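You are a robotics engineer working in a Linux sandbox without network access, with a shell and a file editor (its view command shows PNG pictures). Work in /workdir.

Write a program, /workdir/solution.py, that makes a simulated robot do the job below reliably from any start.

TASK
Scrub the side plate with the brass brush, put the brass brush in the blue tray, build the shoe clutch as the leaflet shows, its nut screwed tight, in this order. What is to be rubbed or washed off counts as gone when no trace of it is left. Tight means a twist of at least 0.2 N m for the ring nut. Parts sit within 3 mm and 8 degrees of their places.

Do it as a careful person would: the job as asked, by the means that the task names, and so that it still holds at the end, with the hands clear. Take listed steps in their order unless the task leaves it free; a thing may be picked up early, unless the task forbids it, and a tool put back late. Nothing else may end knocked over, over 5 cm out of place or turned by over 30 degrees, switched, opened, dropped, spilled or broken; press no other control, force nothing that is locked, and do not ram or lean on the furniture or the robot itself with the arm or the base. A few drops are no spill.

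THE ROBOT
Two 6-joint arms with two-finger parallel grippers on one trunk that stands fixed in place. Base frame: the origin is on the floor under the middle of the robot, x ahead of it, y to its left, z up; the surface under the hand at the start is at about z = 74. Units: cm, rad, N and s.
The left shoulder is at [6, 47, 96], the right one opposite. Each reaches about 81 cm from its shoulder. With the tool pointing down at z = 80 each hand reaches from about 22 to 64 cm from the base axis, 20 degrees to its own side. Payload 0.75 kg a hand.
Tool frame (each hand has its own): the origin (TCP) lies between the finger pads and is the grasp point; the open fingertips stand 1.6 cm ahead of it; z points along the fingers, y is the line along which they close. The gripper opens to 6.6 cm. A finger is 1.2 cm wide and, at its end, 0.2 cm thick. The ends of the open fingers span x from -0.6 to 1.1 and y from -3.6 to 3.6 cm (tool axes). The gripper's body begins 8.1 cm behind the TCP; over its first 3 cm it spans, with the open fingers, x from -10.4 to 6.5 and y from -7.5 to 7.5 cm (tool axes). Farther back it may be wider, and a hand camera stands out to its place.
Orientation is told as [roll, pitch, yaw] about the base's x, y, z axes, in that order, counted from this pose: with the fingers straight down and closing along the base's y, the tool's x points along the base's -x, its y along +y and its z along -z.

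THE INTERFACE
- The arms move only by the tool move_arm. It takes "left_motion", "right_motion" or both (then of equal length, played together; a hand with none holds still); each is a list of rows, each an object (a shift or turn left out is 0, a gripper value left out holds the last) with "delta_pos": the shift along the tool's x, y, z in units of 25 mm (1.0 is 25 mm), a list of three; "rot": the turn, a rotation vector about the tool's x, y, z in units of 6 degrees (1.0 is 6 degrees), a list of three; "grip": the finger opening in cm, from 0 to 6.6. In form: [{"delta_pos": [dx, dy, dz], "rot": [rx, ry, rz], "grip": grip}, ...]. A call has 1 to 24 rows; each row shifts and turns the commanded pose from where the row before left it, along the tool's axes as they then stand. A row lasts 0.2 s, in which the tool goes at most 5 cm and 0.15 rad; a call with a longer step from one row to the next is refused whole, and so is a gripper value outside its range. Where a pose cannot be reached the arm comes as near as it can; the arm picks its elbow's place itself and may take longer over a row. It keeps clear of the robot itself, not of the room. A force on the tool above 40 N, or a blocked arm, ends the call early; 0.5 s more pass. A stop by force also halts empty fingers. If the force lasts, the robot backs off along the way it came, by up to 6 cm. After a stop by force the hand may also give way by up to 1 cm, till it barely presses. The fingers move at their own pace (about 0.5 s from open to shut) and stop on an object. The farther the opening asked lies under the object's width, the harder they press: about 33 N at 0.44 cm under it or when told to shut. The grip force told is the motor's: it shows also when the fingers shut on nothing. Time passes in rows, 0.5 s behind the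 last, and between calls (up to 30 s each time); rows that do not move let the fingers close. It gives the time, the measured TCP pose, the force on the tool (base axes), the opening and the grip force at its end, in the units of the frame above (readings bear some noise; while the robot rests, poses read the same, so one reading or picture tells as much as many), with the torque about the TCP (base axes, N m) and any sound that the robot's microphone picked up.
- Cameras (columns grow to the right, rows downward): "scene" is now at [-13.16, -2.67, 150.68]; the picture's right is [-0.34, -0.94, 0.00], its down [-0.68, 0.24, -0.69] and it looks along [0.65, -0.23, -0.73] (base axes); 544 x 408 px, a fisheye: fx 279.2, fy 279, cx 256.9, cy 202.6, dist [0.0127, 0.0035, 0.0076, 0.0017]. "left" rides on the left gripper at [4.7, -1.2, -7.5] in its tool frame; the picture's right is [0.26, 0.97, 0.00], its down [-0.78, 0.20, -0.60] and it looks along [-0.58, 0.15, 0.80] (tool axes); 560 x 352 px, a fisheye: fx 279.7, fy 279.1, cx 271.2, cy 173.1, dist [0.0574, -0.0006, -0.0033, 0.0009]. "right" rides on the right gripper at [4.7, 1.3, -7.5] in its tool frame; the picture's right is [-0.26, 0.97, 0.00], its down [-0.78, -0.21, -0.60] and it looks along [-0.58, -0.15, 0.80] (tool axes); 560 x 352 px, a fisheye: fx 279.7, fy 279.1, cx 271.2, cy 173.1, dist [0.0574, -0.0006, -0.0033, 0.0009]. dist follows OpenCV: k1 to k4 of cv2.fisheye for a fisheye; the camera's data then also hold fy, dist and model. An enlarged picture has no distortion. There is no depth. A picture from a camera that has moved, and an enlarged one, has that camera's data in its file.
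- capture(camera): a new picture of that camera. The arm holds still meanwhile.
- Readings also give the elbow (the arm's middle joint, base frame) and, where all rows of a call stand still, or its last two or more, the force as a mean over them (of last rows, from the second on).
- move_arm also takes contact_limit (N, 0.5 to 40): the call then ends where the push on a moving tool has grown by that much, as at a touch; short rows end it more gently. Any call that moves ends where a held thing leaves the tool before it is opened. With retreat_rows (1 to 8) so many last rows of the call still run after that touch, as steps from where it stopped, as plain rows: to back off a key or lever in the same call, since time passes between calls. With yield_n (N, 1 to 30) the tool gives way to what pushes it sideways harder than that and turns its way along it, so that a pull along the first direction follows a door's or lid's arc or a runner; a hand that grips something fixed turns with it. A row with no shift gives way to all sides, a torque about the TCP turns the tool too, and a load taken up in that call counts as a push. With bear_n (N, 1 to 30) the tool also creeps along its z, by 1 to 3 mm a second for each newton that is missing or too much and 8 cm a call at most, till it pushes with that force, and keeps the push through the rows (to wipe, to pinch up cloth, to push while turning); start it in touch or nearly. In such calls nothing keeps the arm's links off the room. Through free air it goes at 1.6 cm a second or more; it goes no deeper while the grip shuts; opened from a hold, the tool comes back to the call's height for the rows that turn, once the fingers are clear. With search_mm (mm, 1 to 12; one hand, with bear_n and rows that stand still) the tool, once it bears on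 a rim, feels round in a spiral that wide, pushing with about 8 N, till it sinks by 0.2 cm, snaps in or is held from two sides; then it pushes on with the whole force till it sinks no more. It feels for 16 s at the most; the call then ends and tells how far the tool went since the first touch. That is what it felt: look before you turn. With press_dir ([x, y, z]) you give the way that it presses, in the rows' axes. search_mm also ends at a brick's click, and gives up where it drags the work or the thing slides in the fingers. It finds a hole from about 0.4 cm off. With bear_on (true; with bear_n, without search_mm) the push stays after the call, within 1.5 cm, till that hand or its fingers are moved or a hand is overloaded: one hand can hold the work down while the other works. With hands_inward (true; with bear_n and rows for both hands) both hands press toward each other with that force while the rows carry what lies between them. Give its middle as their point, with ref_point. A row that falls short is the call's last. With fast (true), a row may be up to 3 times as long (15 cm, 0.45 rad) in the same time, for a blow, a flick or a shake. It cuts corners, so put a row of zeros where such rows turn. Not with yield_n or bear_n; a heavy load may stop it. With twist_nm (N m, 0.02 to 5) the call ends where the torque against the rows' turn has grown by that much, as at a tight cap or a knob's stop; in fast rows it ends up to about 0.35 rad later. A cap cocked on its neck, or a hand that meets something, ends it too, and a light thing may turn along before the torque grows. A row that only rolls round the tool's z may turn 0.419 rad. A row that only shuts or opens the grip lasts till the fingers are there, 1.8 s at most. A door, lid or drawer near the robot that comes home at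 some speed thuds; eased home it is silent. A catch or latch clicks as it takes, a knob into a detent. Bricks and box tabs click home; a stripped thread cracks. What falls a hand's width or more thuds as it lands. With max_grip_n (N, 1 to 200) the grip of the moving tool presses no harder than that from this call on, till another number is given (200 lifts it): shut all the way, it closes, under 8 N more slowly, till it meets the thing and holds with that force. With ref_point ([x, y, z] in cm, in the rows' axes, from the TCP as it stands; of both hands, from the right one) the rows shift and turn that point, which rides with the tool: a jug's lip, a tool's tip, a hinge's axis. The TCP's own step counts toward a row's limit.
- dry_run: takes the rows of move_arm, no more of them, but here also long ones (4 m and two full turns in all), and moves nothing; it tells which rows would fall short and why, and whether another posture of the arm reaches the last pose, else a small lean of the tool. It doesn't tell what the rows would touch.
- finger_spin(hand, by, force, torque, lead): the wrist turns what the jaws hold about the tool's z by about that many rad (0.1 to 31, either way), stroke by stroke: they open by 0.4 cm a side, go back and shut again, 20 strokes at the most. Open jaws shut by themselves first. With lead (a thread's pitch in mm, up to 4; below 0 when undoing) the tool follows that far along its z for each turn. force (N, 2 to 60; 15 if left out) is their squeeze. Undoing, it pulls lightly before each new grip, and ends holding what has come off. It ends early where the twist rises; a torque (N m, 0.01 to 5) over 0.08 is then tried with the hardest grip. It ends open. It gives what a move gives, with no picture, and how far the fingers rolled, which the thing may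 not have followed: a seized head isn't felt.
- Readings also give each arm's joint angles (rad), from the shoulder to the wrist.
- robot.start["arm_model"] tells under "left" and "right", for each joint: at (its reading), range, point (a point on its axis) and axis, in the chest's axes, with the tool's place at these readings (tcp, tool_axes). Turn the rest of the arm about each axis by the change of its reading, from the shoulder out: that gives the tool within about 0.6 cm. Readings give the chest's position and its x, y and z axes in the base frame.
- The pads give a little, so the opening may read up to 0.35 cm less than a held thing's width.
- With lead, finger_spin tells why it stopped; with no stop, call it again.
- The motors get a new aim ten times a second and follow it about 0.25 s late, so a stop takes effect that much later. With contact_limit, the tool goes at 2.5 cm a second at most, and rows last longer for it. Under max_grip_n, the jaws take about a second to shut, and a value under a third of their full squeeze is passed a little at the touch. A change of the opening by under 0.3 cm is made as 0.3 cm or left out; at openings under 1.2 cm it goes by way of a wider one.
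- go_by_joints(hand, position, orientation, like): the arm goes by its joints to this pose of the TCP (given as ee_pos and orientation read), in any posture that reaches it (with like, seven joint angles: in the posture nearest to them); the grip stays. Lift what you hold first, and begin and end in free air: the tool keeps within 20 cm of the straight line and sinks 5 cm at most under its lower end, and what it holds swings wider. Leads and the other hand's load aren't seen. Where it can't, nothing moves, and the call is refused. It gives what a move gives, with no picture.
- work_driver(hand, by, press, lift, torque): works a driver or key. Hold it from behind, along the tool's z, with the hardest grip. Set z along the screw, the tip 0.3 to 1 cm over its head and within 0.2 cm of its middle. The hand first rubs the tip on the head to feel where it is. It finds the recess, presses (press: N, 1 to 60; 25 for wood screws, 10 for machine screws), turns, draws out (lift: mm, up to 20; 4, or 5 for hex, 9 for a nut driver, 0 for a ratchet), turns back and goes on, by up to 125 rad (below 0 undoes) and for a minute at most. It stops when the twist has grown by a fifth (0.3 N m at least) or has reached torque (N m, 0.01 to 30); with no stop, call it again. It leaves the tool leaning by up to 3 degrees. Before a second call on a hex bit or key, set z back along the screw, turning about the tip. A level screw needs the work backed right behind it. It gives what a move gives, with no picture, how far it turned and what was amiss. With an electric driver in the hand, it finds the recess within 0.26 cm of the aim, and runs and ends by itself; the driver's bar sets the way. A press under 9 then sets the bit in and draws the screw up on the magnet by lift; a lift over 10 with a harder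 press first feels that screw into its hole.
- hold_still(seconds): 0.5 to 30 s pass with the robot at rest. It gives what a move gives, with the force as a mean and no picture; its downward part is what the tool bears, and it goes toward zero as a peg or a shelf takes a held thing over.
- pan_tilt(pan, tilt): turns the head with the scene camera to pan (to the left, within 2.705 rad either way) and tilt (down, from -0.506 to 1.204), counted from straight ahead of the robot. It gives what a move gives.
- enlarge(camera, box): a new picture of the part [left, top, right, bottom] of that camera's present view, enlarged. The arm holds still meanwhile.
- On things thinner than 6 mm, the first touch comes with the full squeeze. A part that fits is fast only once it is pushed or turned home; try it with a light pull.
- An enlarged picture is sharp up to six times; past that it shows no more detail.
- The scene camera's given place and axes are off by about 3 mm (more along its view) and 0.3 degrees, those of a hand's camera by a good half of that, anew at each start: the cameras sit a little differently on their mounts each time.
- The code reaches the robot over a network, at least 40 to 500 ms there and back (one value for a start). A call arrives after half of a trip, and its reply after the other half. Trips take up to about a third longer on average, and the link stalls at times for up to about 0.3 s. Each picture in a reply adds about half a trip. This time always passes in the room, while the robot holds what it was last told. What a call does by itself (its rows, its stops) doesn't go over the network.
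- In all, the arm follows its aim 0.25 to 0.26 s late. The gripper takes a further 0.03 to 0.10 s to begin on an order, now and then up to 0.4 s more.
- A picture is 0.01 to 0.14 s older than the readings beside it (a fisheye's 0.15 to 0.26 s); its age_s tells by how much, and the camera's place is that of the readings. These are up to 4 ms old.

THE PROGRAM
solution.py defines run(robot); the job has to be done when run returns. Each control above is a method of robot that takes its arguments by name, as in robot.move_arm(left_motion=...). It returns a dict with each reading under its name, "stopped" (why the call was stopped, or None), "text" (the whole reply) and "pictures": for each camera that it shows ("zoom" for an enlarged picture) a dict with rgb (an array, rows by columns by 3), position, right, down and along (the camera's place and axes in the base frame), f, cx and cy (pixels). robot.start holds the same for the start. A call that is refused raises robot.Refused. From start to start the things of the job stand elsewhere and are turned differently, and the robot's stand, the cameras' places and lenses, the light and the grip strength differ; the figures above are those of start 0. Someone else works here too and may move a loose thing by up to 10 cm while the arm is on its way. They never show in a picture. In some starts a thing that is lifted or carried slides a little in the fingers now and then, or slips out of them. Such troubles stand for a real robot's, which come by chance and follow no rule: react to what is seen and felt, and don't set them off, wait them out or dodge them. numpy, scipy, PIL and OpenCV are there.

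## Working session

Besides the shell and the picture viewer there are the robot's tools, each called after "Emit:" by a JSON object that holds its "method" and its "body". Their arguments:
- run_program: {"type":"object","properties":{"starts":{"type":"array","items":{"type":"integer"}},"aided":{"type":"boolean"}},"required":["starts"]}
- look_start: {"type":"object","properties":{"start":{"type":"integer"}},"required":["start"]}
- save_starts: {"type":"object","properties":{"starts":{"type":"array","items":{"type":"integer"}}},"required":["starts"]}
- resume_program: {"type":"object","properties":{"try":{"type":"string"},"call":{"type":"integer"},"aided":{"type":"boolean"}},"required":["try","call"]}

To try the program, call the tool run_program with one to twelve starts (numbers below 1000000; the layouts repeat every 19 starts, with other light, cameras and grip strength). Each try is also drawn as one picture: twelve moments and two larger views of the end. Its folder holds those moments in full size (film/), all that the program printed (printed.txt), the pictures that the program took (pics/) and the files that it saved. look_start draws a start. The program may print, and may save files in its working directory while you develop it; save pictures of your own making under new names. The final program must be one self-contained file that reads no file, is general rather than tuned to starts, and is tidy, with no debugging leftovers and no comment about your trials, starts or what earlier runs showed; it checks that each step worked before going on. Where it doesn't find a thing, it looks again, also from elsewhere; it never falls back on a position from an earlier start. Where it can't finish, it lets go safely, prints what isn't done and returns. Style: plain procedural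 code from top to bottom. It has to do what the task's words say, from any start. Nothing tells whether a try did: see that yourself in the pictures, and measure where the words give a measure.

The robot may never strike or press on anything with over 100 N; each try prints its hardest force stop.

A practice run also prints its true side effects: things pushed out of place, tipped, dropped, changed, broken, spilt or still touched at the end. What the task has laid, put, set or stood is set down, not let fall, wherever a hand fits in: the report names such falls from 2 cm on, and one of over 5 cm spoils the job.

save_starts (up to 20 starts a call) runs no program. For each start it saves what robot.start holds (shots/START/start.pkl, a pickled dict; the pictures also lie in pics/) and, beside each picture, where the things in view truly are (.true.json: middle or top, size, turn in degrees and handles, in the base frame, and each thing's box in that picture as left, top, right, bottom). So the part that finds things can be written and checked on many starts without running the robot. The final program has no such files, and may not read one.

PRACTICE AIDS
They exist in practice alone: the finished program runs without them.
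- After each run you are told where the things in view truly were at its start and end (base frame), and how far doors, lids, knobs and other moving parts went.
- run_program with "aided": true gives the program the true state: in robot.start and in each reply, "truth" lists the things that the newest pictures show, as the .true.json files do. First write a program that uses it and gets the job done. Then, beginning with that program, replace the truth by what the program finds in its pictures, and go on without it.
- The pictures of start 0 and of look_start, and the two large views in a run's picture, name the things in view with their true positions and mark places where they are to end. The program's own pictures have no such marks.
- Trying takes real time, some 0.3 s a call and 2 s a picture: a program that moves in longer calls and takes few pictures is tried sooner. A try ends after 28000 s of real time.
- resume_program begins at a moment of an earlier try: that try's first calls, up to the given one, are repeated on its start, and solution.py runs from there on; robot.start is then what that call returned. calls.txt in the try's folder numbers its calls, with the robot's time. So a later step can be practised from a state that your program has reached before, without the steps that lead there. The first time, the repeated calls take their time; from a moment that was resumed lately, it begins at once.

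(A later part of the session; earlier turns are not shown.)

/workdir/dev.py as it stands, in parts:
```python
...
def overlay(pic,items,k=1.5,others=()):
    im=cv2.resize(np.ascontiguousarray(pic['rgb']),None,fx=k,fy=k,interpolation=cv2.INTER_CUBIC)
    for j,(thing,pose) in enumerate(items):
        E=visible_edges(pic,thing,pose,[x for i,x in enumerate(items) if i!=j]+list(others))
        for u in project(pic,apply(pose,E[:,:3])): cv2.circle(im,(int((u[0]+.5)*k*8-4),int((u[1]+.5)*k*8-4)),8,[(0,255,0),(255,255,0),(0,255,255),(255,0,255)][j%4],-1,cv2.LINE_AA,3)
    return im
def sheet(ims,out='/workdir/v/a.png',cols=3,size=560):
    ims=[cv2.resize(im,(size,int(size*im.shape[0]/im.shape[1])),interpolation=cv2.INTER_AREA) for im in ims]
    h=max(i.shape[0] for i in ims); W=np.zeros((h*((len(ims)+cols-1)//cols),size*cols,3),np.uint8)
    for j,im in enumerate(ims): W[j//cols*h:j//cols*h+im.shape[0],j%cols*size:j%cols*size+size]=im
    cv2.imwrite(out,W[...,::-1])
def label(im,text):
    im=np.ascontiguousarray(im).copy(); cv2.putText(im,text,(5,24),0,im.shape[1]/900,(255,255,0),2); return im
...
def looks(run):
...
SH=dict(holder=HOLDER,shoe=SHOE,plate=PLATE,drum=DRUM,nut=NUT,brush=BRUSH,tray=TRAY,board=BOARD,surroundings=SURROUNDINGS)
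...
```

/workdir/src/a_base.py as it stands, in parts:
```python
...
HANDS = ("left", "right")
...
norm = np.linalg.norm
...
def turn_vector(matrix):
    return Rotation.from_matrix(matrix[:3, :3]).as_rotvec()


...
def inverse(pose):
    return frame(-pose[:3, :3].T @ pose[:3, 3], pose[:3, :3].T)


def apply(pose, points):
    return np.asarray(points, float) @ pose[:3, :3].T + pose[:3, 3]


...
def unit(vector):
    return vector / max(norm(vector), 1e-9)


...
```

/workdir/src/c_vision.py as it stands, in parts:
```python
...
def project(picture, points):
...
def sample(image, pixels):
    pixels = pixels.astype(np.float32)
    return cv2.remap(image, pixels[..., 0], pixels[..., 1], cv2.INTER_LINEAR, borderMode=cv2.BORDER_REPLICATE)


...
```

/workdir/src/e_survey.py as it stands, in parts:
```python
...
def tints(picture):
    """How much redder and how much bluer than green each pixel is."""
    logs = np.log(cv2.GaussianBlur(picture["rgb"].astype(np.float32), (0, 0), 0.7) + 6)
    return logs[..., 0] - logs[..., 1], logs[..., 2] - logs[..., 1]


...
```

```bash
cd /workdir && for d in runs/011_*; do echo "== $d"; awk '/fit_drum$/{p=1} /fit_nut$/{p=0} p' $d/log.txt | grep -E "plan_move .*merit|FAILED STEP|OK " | cut -c1-150 | head -7; done
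```

```text
== runs/011_start19
[89 96]    -> plan_move right merit 0.69 p60>p60 to [53.65  2.58 78.6 ] yaw 20 goal True cpu2.3
[109 127] FAILED STEP drum Failed('the right arm did not get through: stopped in row 6 (right hand): the force on the tool passed its limit at 40 N (t
[124 147] FAILED STEP drum Failed('the holder is not clear to see')
[130 147] FAILED STEP drum Failed('the holder is not clear to see')
== runs/011_start20
[180 264]    -> plan_move right merit 1.12 p52>p60 to [53.26 -2.12 78.6 ] yaw 90 goal True cpu2.1
[193 299] FAILED STEP drum Failed('the drum has slipped out of the right hand')
[217 312]    -> plan_move right merit 1.06 p55>p60 to [53.26 -2.12 78.6 ] yaw 110 goal True cpu2.5
[246 382] FAILED STEP drum Failed('the right arm did not get through: stopped in row 5 (right hand): the force on the tool passed its limit at 40 N (t
[261 402] FAILED STEP drum Failed('the holder is not clear to see')
== runs/011_start22
[101 120]    -> plan_move right merit -1.13 p60>p60 to [ 57.95 -11.16  75.2 ] yaw -0 goal False cpu0.9
[101 120]    -> plan_move right merit -0.09 p60>p60 to [ 57.95 -11.16  75.2 ] yaw -0 goal False cpu2.9
[116 143]    -> plan_move right merit -1.12 p60>p60 to [ 57.95 -11.16  75.2 ] yaw -0 goal False cpu0.8
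[116 143]    -> plan_move right merit -0.08 p60>p60 to [ 57.95 -11.16  75.2 ] yaw -0 goal False cpu2.8
[124 158] FAILED STEP drum Failed('the right arm did not get through: stopped in row 9 (right hand): the force on the tool passed its limit at 40 N (t
[145 173]    -> plan_move right merit -1.14 p60>p60 to [ 57.95 -11.16  75.2 ] yaw -0 goal False cpu0.6
[145 173]    -> plan_move right merit -0.09 p60>p60 to [ 57.95 -11.16  75.2 ] yaw -0 goal False cpu2.6
== runs/011_start23
[144 173]    -> plan_move right merit 0.63 p60>p60 to [53.5   3.32 78.6 ] yaw 20 goal True cpu2.3
[180 220] OK drum
== runs/011_start24
[166 276]    -> plan_move right merit 1.29 p54>p54 to [47.93 -1.58 78.6 ] yaw -40 goal True cpu2.6
[202 352] OK drum
== runs/011_start25
[138 260]    -> plan_move right merit 1.04 p60>p60 to [58.14 -6.92 78.6 ] yaw 10 goal True cpu1.2
[168 313] OK drum
== runs/011_start26
[92 104]    -> plan_move right merit 1.26 p59>p60 to [53.57 -7.33 78.6 ] yaw -50 goal True cpu2.1
[130 164] OK drum
== runs/011_start30
[163 185]    -> plan_move right merit 1.08 p52>p60 to [53.86 -2.35 78.6 ] yaw 80 goal True cpu2.0
[203 236] OK drum
== runs/011_start33
[194 390]    -> plan_move right merit 1.11 p60>p60 to [53.87 -2.49 78.6 ] yaw -40 goal True cpu2.1
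[225 459] OK drum
== runs/011_start34
[183 214]    -> plan_move right merit -1.24 p60>p60 to [61.74 -6.92 75.2 ] yaw -90 goal False cpu0.8
[183 214]    -> plan_move right merit -0.33 p60>p60 to [61.77 -1.92 75.2 ] yaw -90 goal False cpu2.3
[193 233] FAILED STEP drum Failed('the right arm did not get through: stopped in row 9 (right hand): the force on the tool passed its limit at 40 N (t
[211 246]    -> plan_move right merit -1.26 p60>p60 to [61.76 -4.42 75.2 ] yaw -0 goal False cpu0.9
[211 246]    -> plan_move right merit -0.38 p60>p60 to [61.77 -1.92 75.2 ] yaw -0 goal False cpu2.5
[215 259] FAILED STEP drum Failed('the drum is not where it was seen')
[230 266]    -> plan_move right merit -1.25 p33>p33 to [45.99 45.66 74.  ] yaw 180 goal False cpu1.0
== runs/011_start36
[150 167]    -> plan_move right merit 0.78 p60>p60 to [56.58 -0.57 78.6 ] yaw 1 goal True cpu2.2
[156 178] FAILED STEP drum Failed('the drum is not where it was seen')
[173 184]    -> plan_move right merit 0.76 p60>p60 to [56.6  -0.57 78.6 ] yaw 1 goal True cpu2.1
[186 205] FAILED STEP drum Failed('the right arm did not get through: stopped in row 5 (right hand): the force on the tool passed its limit at 40 N (t
[215 230]    -> plan_move right merit 0.73 p60>p60 to [56.6  -0.56 78.6 ] yaw -89 goal True cpu2.6
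[217 240] FAILED STEP drum Failed('the drum is not where it was seen')
== runs/011_start37
[116 144]    -> plan_move right merit 0.35 p60>p60 to [58.91  2.4  78.6 ] yaw -30 goal True cpu1.7
[129 166] FAILED STEP drum Failed('the right arm did not get through: stopped in row 5 (right hand): the force on the tool passed its limit at 40 N (t
[153 186]    -> plan_move right merit 0.32 p60>p60 to [58.91  2.4  78.6 ] yaw -30 goal True cpu1.6
[161 202] FAILED STEP drum Failed('the right arm did not get through: stopped in row 10 (right hand): the force on the tool passed its limit at 40 N (
[179 215]    -> plan_move right merit 0.32 p60>p60 to [58.91  2.4  78.6 ] yaw -30 goal True cpu1.6
[187 231] FAILED STEP drum Failed('the right arm did not get through: stopped in row 9 (right hand): the force on the tool passed its limit at 40 N (t
```

```bash
cd /workdir && grep -E "survey \{" runs/011_start22/log.txt | sed -n 3p | cut -c1-600; grep -n "hand l" runs/011_start22/log.txt | tail -1; python3 - <<'EOF'
from t_plan import *
import dev
L=looks('011_start22'); n=max(k for k in L if k<=101)
s=L[n]['state']; print(n,{k:v[1][:3,3].round(1) for k,v in s['world'].items()},list(s['built']))
for h in HANDS: print(h,s['arms'][h]['offset'],np.degrees(turn_vector(s['arms'][h]['twist'])))
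EOF
```

```text
[101 120]    -> survey {'board': ([48.5, 8.3, 75.2], 0), 'holder': ([53.9, 8.0, 79.2], 0), 'tray': ([53.9, 30.3, 76.1], 0), 'brush': ([37.8, 6.0, 77.3], 3), 'shoe 1': ([40.0, -19.2, 75.6], 15), 'shoe 2': ([48.4, -5.5, 76.0], 1), 'shoe 3': ([31.3, -13.9, 75.7], 20), 'drum': ([57.1, -17.8, 78.1], 0), 'nut': ([60.3, -2.2, 75.8], 2)} cpu0.9
288:[198 239] free_hand left
101 {'board': array([48.5,  8.3, 75.2]), 'surroundings': array([48.5,  8.3, 75.2]), 'holder': array([53.9,  8. , 75.2]), 'tray': array([53.9, 30.3, 75.2]), 'brush': array([37.9,  6. , 75.4]), 'shoe 1': array([ 43.3, -19.6,  74.7]), 'shoe 2': array([45.1, -5.5, 75.2]), 'shoe 3': array([ 33.4, -16.6,  75.9])} ['plate']
left [ 0.57 -0.29 -0.01] [ 2.26 -2.18 -2.23]
right [0. 0. 0.] [0. 0. 0.]
```

```bash
cd /workdir && for s in 2 9; do echo "== $s"; grep -E "FAILED STEP|OK |plan_move .*merit|plan_hand_over|-> take" runs/010_start$s/log.txt | cut -c1-170 | head -32; done; for s in 11 12 7 14; do echo "== $s"; ls -d runs/010_start$s && awk '/===== fit_next/{exit} 1' runs/010_start$s/log.txt | grep -E "FAILED STEP|OK |plan_move .*merit|plan_hand_over .*merit|-> take" | cut -c1-170 | head -14; done
```

```text
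== 2
[12 8] plan_hand_over brush 3.0
[12 8]    -> plan_hand_over merit 0.86 right at [34.59  4.43 83.26] goal True cpu1.9
[21 29]    -> take w 1.71 of 1.7 in hand d [ 0.04  0.02 -0.32] r [ 0.1  1.3 -0. ] cpu1.1
[35 54] FAILED STEP scrub_plate Failed('the fingers shut to 0.0 cm on the brush')
[55 87] plan_hand_over brush 3.0
[55 87]    -> plan_hand_over merit 0.84 right at [37.77 -1.19 84.1 ] goal True cpu1.4
[65 104] FAILED STEP scrub_plate Failed('the fingers do not get around the brush')
[75 112] plan_hand_over brush 3.0
[75 112]    -> plan_hand_over merit 0.87 right at [ 40.63 -11.37  83.61] goal True cpu1.3
[85 130] FAILED STEP scrub_plate Failed('the fingers do not get around the brush')
[95 138] plan_hand_over brush 3.0
[95 138]    -> plan_hand_over merit 0.87 right at [36.53 -3.59 83.64] goal True cpu1.3
[106 159]    -> take w 1.68 of 1.7 in hand d [-0.1   0.03  0.02] r [-0.3 -0.2 -0.1] cpu1.2
[121 189] FAILED STEP scrub_plate Failed('the fingers shut to 0.0 cm on the brush')
[141 222] plan_hand_over brush 3.0
[141 222]    -> plan_hand_over merit 0.74 right at [39.63  5.61 84.43] goal True cpu1.7
[151 241] FAILED STEP scrub_plate Failed('the fingers do not get around the brush')
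[161 249] plan_hand_over brush 3.0
[161 249]    -> plan_hand_over merit 0.74 right at [42.82  8.35 85.47] goal True cpu2.0
[171 269] FAILED STEP scrub_plate Failed('the fingers do not get around the brush')
[181 276] plan_hand_over brush 3.0
[181 276]    -> plan_hand_over merit 0.73 right at [ 39.39 -11.58  86.18] goal True cpu1.7
[190 296]    -> take w 1.71 of 1.7 in hand d [ 0.04  0.01 -0.3 ] r [-0.1  0.2  0.3] cpu1.0
[195 309] FAILED STEP scrub_plate Failed('the brush is not where it was seen')
[216 345] plan_hand_over brush 3.0
[216 345]    -> plan_hand_over merit 0.85 right at [43.84 -5.77 84.11] goal True cpu2.1
[229 370]    -> take w 1.71 of 1.7 in hand d [0.07 0.04 0.19] r [ 0.3 -0.1  0.2] cpu1.2
[234 383] FAILED STEP scrub_plate Failed('the brush is not where it was seen')
[256 420] plan_hand_over brush 3.0
[256 420]    -> plan_hand_over merit 0.81 right at [39.29  3.56 85.32] goal True cpu2.0
[265 440]    -> take w 1.71 of 1.7 in hand d [-0.1  -0.03 -0.18] r [-0.4  2.   0.8] cpu1.1
[269 451] FAILED STEP scrub_plate Failed('the brush is not where it was seen')
== 9
== 11
runs/010_start11
[13 7]    -> plan_hand_over merit 0.87 right at [35.68  7.2  82.59] goal True cpu3.1
[24 25]    -> take w 1.73 of 1.7 in hand d [ 0.18 -0.06 -0.55] r [-0.5  1.1 -0. ] cpu1.4
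[124 208] OK scrub_plate
[126 211] FAILED STEP stow_brush Failed('the tray is not where it was seen')
[144 234]    -> plan_move left merit 1.19 p6>p9 to [53.04 20.32 75.65] yaw -180 goal True cpu0.1
[155 247]    -> take w 1.22 of 1.3 in hand d [ 0.04 -0.09 -0.26] r [-0.1  0.6  0.5] cpu1.7
[163 259] OK stow_brush
== 12
== 7
runs/010_start7
[13 7]    -> plan_move left merit 0.63 p26>p29 to [36.43 26.09 73.56] yaw -180 goal False cpu0.5
[24 32] FAILED STEP scrub_plate Failed('the fingers shut to 0.0 cm on the brush')
[35 38]    -> plan_move left merit 0.89 p26>p30 to [36.44 23.54 73.56] yaw -165 goal True cpu0.5
[35 38]    -> plan_move left merit 0.49 p26>p30 to [36.44 23.54 73.56] yaw -165 goal False cpu1.0
[48 62]    -> take w 1.5 of 1.6 in hand d [-0.55  0.    0.12] r [-0.1 -0.7 -0.1] cpu2.4
[54 74]    -> plan_move left merit 1.45 p11>p5 to [35.94  7.74 77.3 ] yaw 0 goal True cpu0.0
[67 87]    -> take w 1.29 of 1.3 in hand d [-0.02  0.14  0.58] r [-0.1 -0.6 -0.8] cpu1.1
[181 332] OK scrub_plate
[190 348] OK stow_brush
== 14
runs/010_start14
[12 8]    -> plan_move left merit 0.86 p32>p29 to [36.49 31.1  73.56] yaw -150 goal False cpu0.5
[21 32]    -> take w 1.49 of 1.6 in hand d [-0.25 -0.15 -0.28] r [-0.1  0.4  0.4] cpu2.6
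[28 48]    -> plan_move left merit 1.45 p10>p5 to [35.89 12.76 77.29] yaw 0 goal True cpu0.0
[39 62] FAILED STEP scrub_plate Failed('the fingers shut to 0.0 cm on the brush')
[49 71]    -> plan_move left merit 1.45 p21>p5 to [35.92 12.76 77.3 ] yaw 0 goal True cpu0.0
[62 97]    -> take w 1.25 of 1.3 in hand d [0.03 0.03 0.4 ] r [ 0.2  0.1 -0.8] cpu1.3
[144 288] OK scrub_plate
[154 308] OK stow_brushgrep: runs/010_start9/log.txt: No such file or directory
ls: cannot access 'runs/010_start12': No such file or directory
```

```bash
cd /workdir && awk -F'[][ ]' '$2>=21 && $2<=35' runs/010_start2/log.txt | cut -c1-190; cat show.py; sed -n 30,50p dev.py
```

```text
[21 29]     fit brush q0.65 d [ 0.04  0.02 -0.1 ] r [ 0.1  1.3 -0. ] 1
[21 29]    -> take w 1.71 of 1.7 in hand d [ 0.04  0.02 -0.32] r [ 0.1  1.3 -0. ] cpu1.1
[22 35]   move r 22 to [37.01  4.95 85.62] by [9.09 5.37 7.04] err [-0.01 -0.01  0.05] dq 0* -1 -2* -8 3* 18* F [10. 13. -5.] w1.68 e1.20 tz0.29 
[23 35]     fit brush q0.57 d [-0.02  0.03  0.31] r [ 0.5 -2.4  0.6] 1
[23 35]     fit brush q0.57 d [-0.03  0.03  0.  ] r [0.4 6.6 0.6] 9
[25 43]   move l 25 to [29.4  11.47 87.37] by [  1.65 -32.38 -10.68] err [-0.2  -0.27 -0.61] dq -9* 21* -15* 16 2 -6* F [-6.  5.  3.] w2.80 e1.91 tz-0.27 
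[26 43]     fit brush q0.77 d [ 0.75 -0.48 -0.43] r [-2.3 -1.6 -0.7] 3
[26 43]     fit brush q0.77 d [ 0.75 -0.48 -0.43] r [-2.3 -1.8 -6.7] 21
[26 43]     fit brush q0.66 d [ 0.53  0.13 -0.16] r [-1.9  5.2 -1.3] 21
[26 43]     hand l off [-0.82 -0.7   0.14] twist [2.3 1.6 0.7] band [ 6. 30. 16.  8. 12.  8.]
[27 45]   move l 1 to [28.95  9.8  85.86] by [ 0.57 -0.71 -1.04] err [-0.1   0.15 -0.04] dq 1* -4 7* -2 -2 3* F [ 2. -2.  4.] w2.80 e1.92 tz-0.27 
[28 45]     fit brush q0.61 d [0.18 0.02 0.14] r [-2.6  1.2 -0.4] 1
[28 45]     hand l off [-1.06 -0.81  0.04] twist [4.9 0.4 1.2] band [ 6. 30. 16.  8. 12.  8.]
[29 47]   move l 2 to [28.52  8.2  84.41] by [-0.1  -1.63 -1.31] err [-0.04 -0.09  0.17] dq -1* -2 -1* -1 4* -1 F [-7.  5.  4.] w2.80 e1.88 tz0.08 
[30 47]     fit brush q0.58 d [ 0.18 -0.1   0.2 ] r [-2.5  1.3 -1. ] 1
[30 47]     fit brush q0.61 d [ 0.29 -0.26  0.15] r [ 3.4  3.  -4.2] 21
[30 47]     fit brush q0.50 d [ 0.39 -0.63 -0.11] r [1.9 1.3 0.9] 21
[30 47]     hand l off [-1.51 -0.81 -0.26] twist [ 7.5 -2.7  5.3] band [ 6. 30. 16.  8. 12.  8.]
[31 50]   move l 2 to [28.52  8.2  84.41] by [0.49 0.08 0.13] err [0.01 0.03 0.19] dq 2* -3 -1 3* 7 -9* F [-7.  4.  3.] w2.80 e1.81 tz0.26 
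[32 50]     fit brush q0.57 d [0.22 0.07 0.14] r [-3.6  0.3 -0.2] 1
[32 50]     fit brush q0.59 d [0.3  0.02 0.16] r [ 0.6 -0.2  0.3] 21
[32 50]     fit brush q0.49 d [-0.45  0.1  -0.04] r [-4.1 -7.3  2.8] 21
[32 50]     hand l off [-1.8  -1.01 -0.35] twist [12.9 -2.8  4.8] band [ 6. 30. 16.  8. 12.  8.]
[33 52]   move l 2 to [28.52  8.2  84.41] by [ 0.28  0.18 -0.1 ] err [ 0.06 -0.07  0.21] dq 1 -1 -6* 4* 8 -11* F [ 1. -2.  4.] w2.80 e1.83 tz0.06 
[34 52]     fit brush q0.60 d [-0.06  0.15  0.05] r [-3.5  0.3  0.3] 1
[34 52]     hand l off [-1.73 -1.14 -0.31] twist [16.3 -3.3  4.5] band [ 6. 30. 16.  8. 12.  8.]
[35 54] hand_over FAILED the fingers shut to 0.0 cm on the brush
[35 54] FAILED STEP scrub_plate Failed('the fingers shut to 0.0 cm on the brush')
[35 54] free_hand left
[35 54] let_go left 0.8
from dev import *
a=sys.argv; ns=[int(x) for x in a[2].split(',')]
show(a[1],ns,int(a[3]) if len(a)>3 else 3,int(a[4]) if len(a)>4 else 500,len(a)<=5)
    for n in ns:
        r=L[n]; best={}
        for nm,p,q in r['fits']:
            if q>=best.get(nm,(0,0))[1]: best[nm]=(p,q)
        ims.append(label(overlay(r['pic'],[(SH[nm],p) for nm,(p,q) in best.items()] if fits else []),f"{n} "+" ".join(f"{nm} {q:.2f}" for nm,(p,q) in best.items())))
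    sheet(ims,cols=cols,size=size)
```

```bash
cd /workdir && python3 - <<'EOF'
from dev import *
ims=[]
for run,ns in (('010_start2',[26,28,34]),('010_start7',None),('010_start14',None)):
    L=looks(run)
    if ns is None:
        lo,hi=(14,24) if run.endswith('7') else (29,39)
        ns=[n for n in L if lo<=n<=hi and L[n]['camera']!='scene']; ns=[ns[0],ns[1],ns[-1]]
    for n in ns:
        r=L[n]; nm,p,q=max(r['fits'],key=lambda f:f[2]); ims.append(label(overlay(r['pic'],[(SH[nm],p)]),f"{run[4:]} {n} q{q:.2f}"))
sheet(ims,cols=3,size=480)
EOF
awk -F'[][ ]' '$2>=14 && $2<=24' runs/010_start7/log.txt | grep -E "fit|hand" | cut -c1-120;  awk -F'[][ ]' '$2>=29 && $2<=39' runs/010_start14/log.txt | grep -E "fit|hand" | cut -c1-120
```

```text
[15 18]     fit brush q0.24 d [-1.81 -1.12  1.05] r [-0.1  4.1 -0.7] 3
[15 18]     fit brush q0.71 d [-0.16 -0.89  0.13] r [ 5.3 -0.3  5.3] 21
[15 18]     fit brush q0.60 d [-0.3  -0.12  0.62] r [ 0.7 -4.3  5.2] 21
[15 18]     hand l off [ 0.    0.   -0.89] twist [0. 0. 0.] band [ 6. 30. 16.  8. 12.  8.]
[17 21]     fit brush q0.56 d [-0.03  0.03 -0.03] r [-0.2 -1.2 -0.3] 1
[17 21]     fit brush q0.60 d [-0.11  0.29  0.23] r [-4.3 -5.7 -0.3] 21
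[17 21]     fit brush q0.48 d [-0.06 -0.18 -0.08] r [ 6.  -0.1 -0.1] 21
[17 21]     hand l off [ 0.    0.   -1.31] twist [0. 0. 0.] band [ 6. 30. 13.  7. 12.  8.]
[19 24]     fit brush q0.48 d [-0.11 -0.35 -0.29] r [-1.7  4.1 -0.5] 1
[19 24]     fit brush q0.54 d [-0.26  0.05 -0.05] r [-0.6 -3.  -0.1] 21
[19 24]     fit brush q0.42 d [-0.35  0.1  -0.07] r [-1.1 -9.7  0.1] 21
[19 24]     hand l off [ 0.    0.   -1.27] twist [0. 0. 0.] band [ 6. 30. 13.  7. 12.  8.]
[21 26]     fit brush q0.48 d [-0.08  0.11 -0.02] r [-0.2 -2.9 -0.1] 1
[21 26]     fit brush q0.53 d [-0.15  0.29  0.08] r [-5.  -6.9 -0.2] 21
[21 26]     fit brush q0.34 d [-0.1  -0.13 -0.12] r [-1.2 -0.7 -0.9] 21
[21 26]     hand l off [ 0.    0.   -1.47] twist [0. 0. 0.] band [ 6. 30. 13.  7. 12.  8.]
[23 29]     fit brush q0.46 d [-0.2  -0.01 -0.16] r [-0.8 -0.9 -0.5] 1
[23 29]     fit brush q0.55 d [-0.28  0.05 -0.07] r [-0.5 -6.  -0.4] 21
[23 29]     fit brush q0.36 d [-0.36  0.89 -0.21] r [-2.9 -1.9  1.3] 21
[23 29]     hand l off [ 0.    0.   -1.52] twist [0. 0. 0.] band [ 6. 30. 13.  7. 12.  8.]
[24 32] free_hand left
[30 51]     fit brush q0.80 d [-1.   -0.93  0.28] r [-4.  -4.5  1.8] 3
[30 51]     fit brush q0.79 d [-1.01 -1.   -0.05] r [ 0.1 -2.8  1.8] 21
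[30 51]     fit brush q0.75 d [-0.86 -0.77  0.57] r [ 4.2 -4.2  1.9] 21
[30 51]     hand l off [ 0.    0.   -0.18] twist [0. 0. 0.] band [ 6. 29. 13.  6. 12.  7.]
[32 54]     fit brush q0.64 d [0.45 0.13 0.33] r [-3.5 -0.8  0. ] 1
[32 54]     hand l off [ 0.    0.   -0.51] twist [0. 0. 0.] band [ 6. 29. 13.  6. 12.  7.]
[34 56]     fit brush q0.63 d [-0.26 -0.07  0.17] r [-2.1 -2.8  0.6] 1
[34 56]     hand l off [ 0.    0.   -0.69] twist [0. 0. 0.] band [ 6. 29. 13.  6. 12.  7.]
[36 58]     fit brush q0.64 d [-0.03 -0.12 -0.05] r [-2.9 -1.7  0.2] 1
[36 58]     hand l off [ 0.    0.   -0.63] twist [0. 0. 0.] band [ 6. 29. 13.  6. 12.  7.]
[38 60]     fit brush q0.64 d [-0.1  -0.09  0.06] r [-2.9 -2.2  0.7] 1
[38 60]     hand l off [ 0.    0.   -0.69] twist [0. 0. 0.] band [ 6. 29. 13.  6. 12.  7.]
[39 62] free_hand left
```

View /workdir/v/a.png

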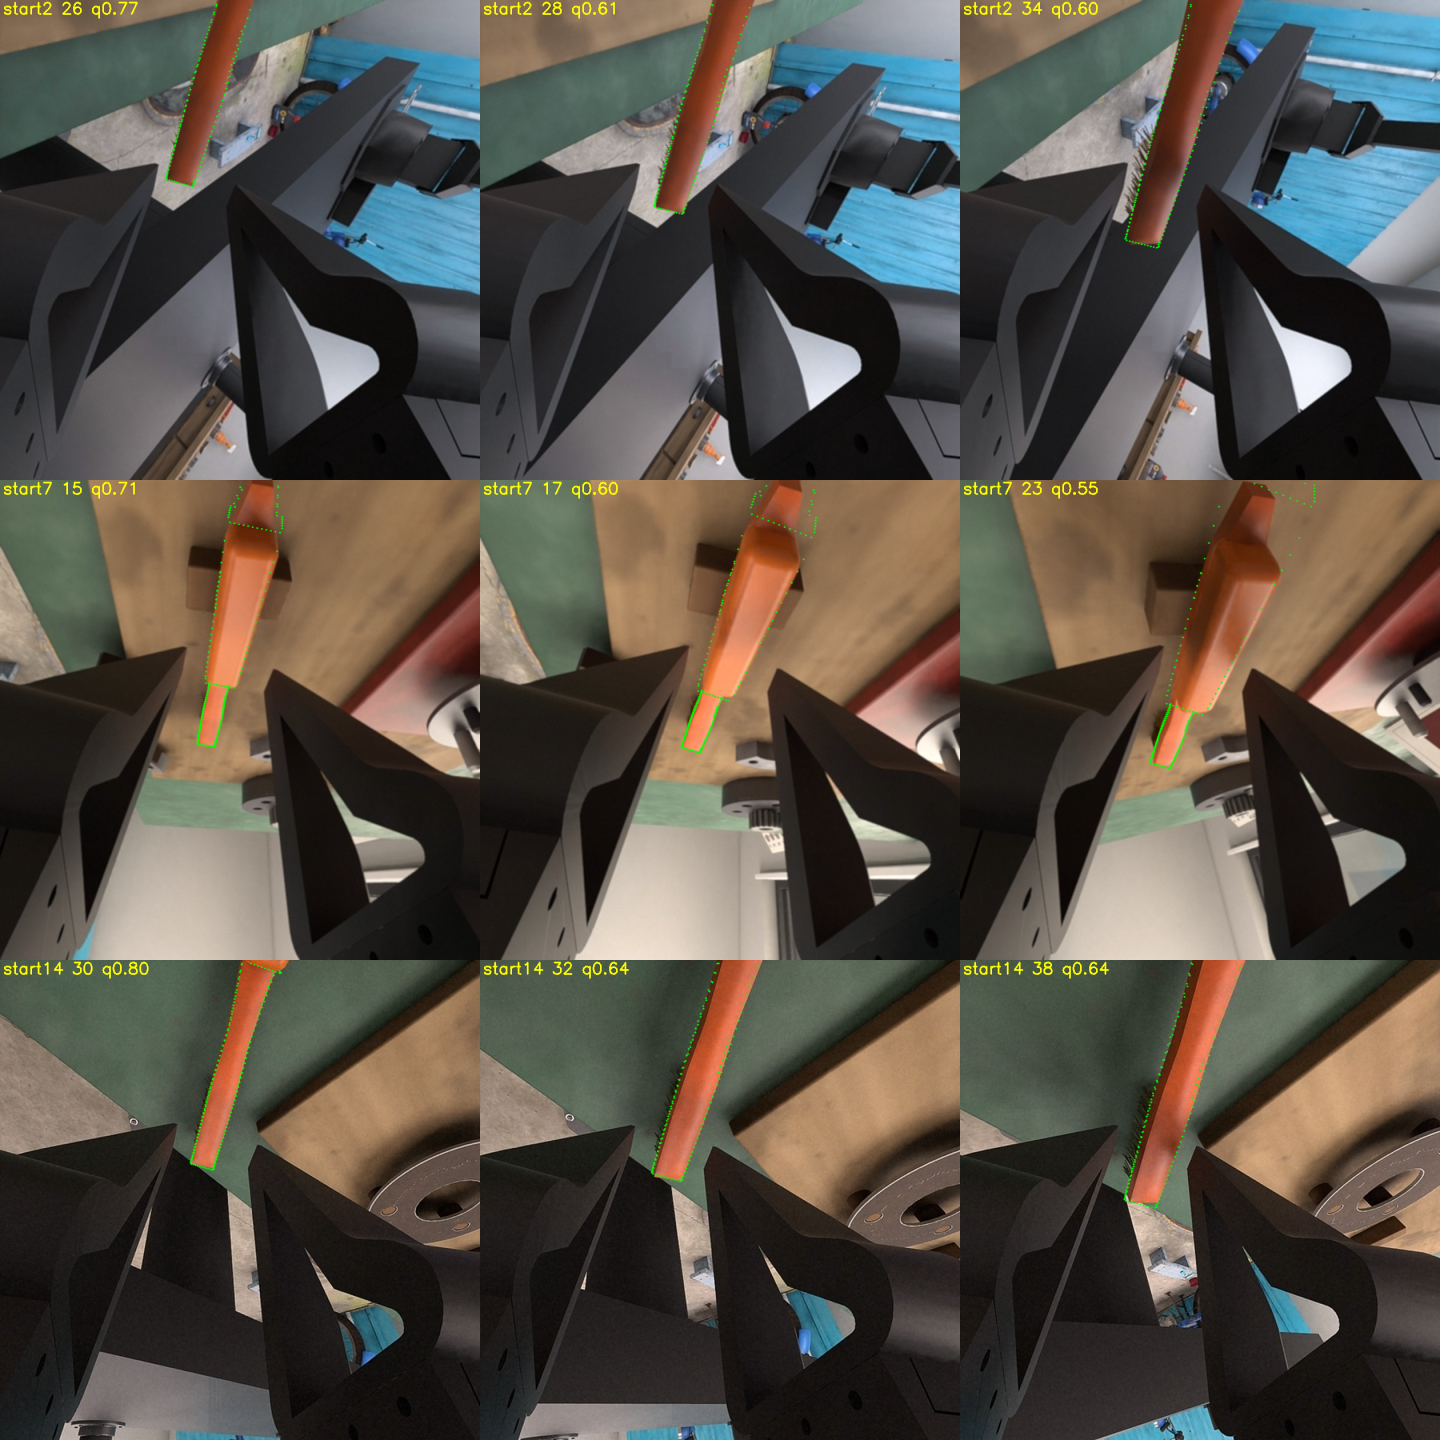

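```bash
cd /workdir && cat > t_sect.py <<'EOF'
from dev import *
import os
def level(p):
    red,blue=tints(p); return np.clip((red-0.32)/0.16,0,1)*np.clip((-blue-0.12)/0.15,0,1)
rows=[]; ims=[]
for d in sorted(glob.glob('runs/01[01]_*')):
    L=looks(os.path.basename(d))
    for n,r in L.items():
        fs=[f for f in r['fits'] if f[0]=='brush']
        if r['camera']!='scene' or not fs: continue
        nm,T,q=max(fs,key=lambda f:f[2]); p=r['pic']
        if q<0.6: continue
        eye=apply(inverse(T),p['position']); v=unit(np.array([0,eye[1],eye[2]-1.7])); nrm=np.array([0,v[2],-v[1]])
        ang=np.degrees(np.arctan2(v[1],v[2])); img=p['rgb'].astype(np.float32); lv=level(p); out=[]
        for x in XS if 'XS' in globals() else (-8.1,-6.5,-5,-3,-1.5,0.5,1.5,2.5,3.5,5,6.5,8):
            zc=2.2 if -7.4<x<-.5 else 1.68
            s=np.arange(-1.8,1.8,.01); P=np.array([[x+dx,0,zc] for dx in (-.15,0,.15)])[:,None]+s[None,:,None]*nrm
            px=project(p,apply(T,P)); prof=sample(lv,px).mean(0); col=sample(img,px).mean(0)
            inside=np.flatnonzero(prof>.5)
            if len(inside)<20: out.append(np.nan); continue
            g=norm(np.gradient(cv2.GaussianBlur(col,(1,0),0,sigmaY=3),axis=0),axis=1)
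            a,b=inside[0],inside[-1]; lo=max(a-10,0); a=lo+g[lo:a+10].argmax(); lo=b-10; b=lo+g[lo:b+10].argmax()
            out.append(s[b]-s[a])
        rows.append((abs(ang),round(p['f']/norm(eye)),q,out)); 
        if len(ims)<3 and (len(rows)%9==1): ims.append(p['rgb'])
rows.sort(key=lambda r:r[0])
A=np.array([r[0] for r in rows]); W=np.array([r[3] for r in rows])
for lo in range(0,180,10):
    k=(A>=lo)&(A<lo+10)
    if k.any(): print(f'{A[k].mean():4.0f} n{k.sum():2d}',np.nanmedian(W[k],0))
sheet(ims,cols=3,size=544)
EOF
python3 t_sect.py 2>&1 | grep -v Warn
```

```text
   7 n10 [0.78 1.71 1.79 1.77 1.7  1.15 1.09 1.08 1.28 1.37 1.35 1.3 ]
  15 n210 [1.47 1.63 1.52 1.55 1.78 1.06 1.01 1.08 1.17 1.24 1.26 1.25]
  27 n60 [1.02 2.04 2.12 2.12 2.06 1.28 1.23 1.22 1.34 1.44 1.45 1.44]
  32 n35 [1.05 2.12 2.17 2.15 2.12 1.28 1.23 1.23 1.32 1.42 1.45 1.45]
  54 n10 [0.94 2.16 2.21 2.22 2.18 1.18 1.15 1.13 1.22 1.29 1.29 1.3 ]
  76 n15 [0.74 2.   2.01 2.01 2.04 0.97 0.94 0.94 0.95 1.02 1.02 0.92]
 156 n13 [1.01 1.99 2.14 2.17 2.04 1.26 1.22 1.21 1.33 1.45 1.59 1.54]
```

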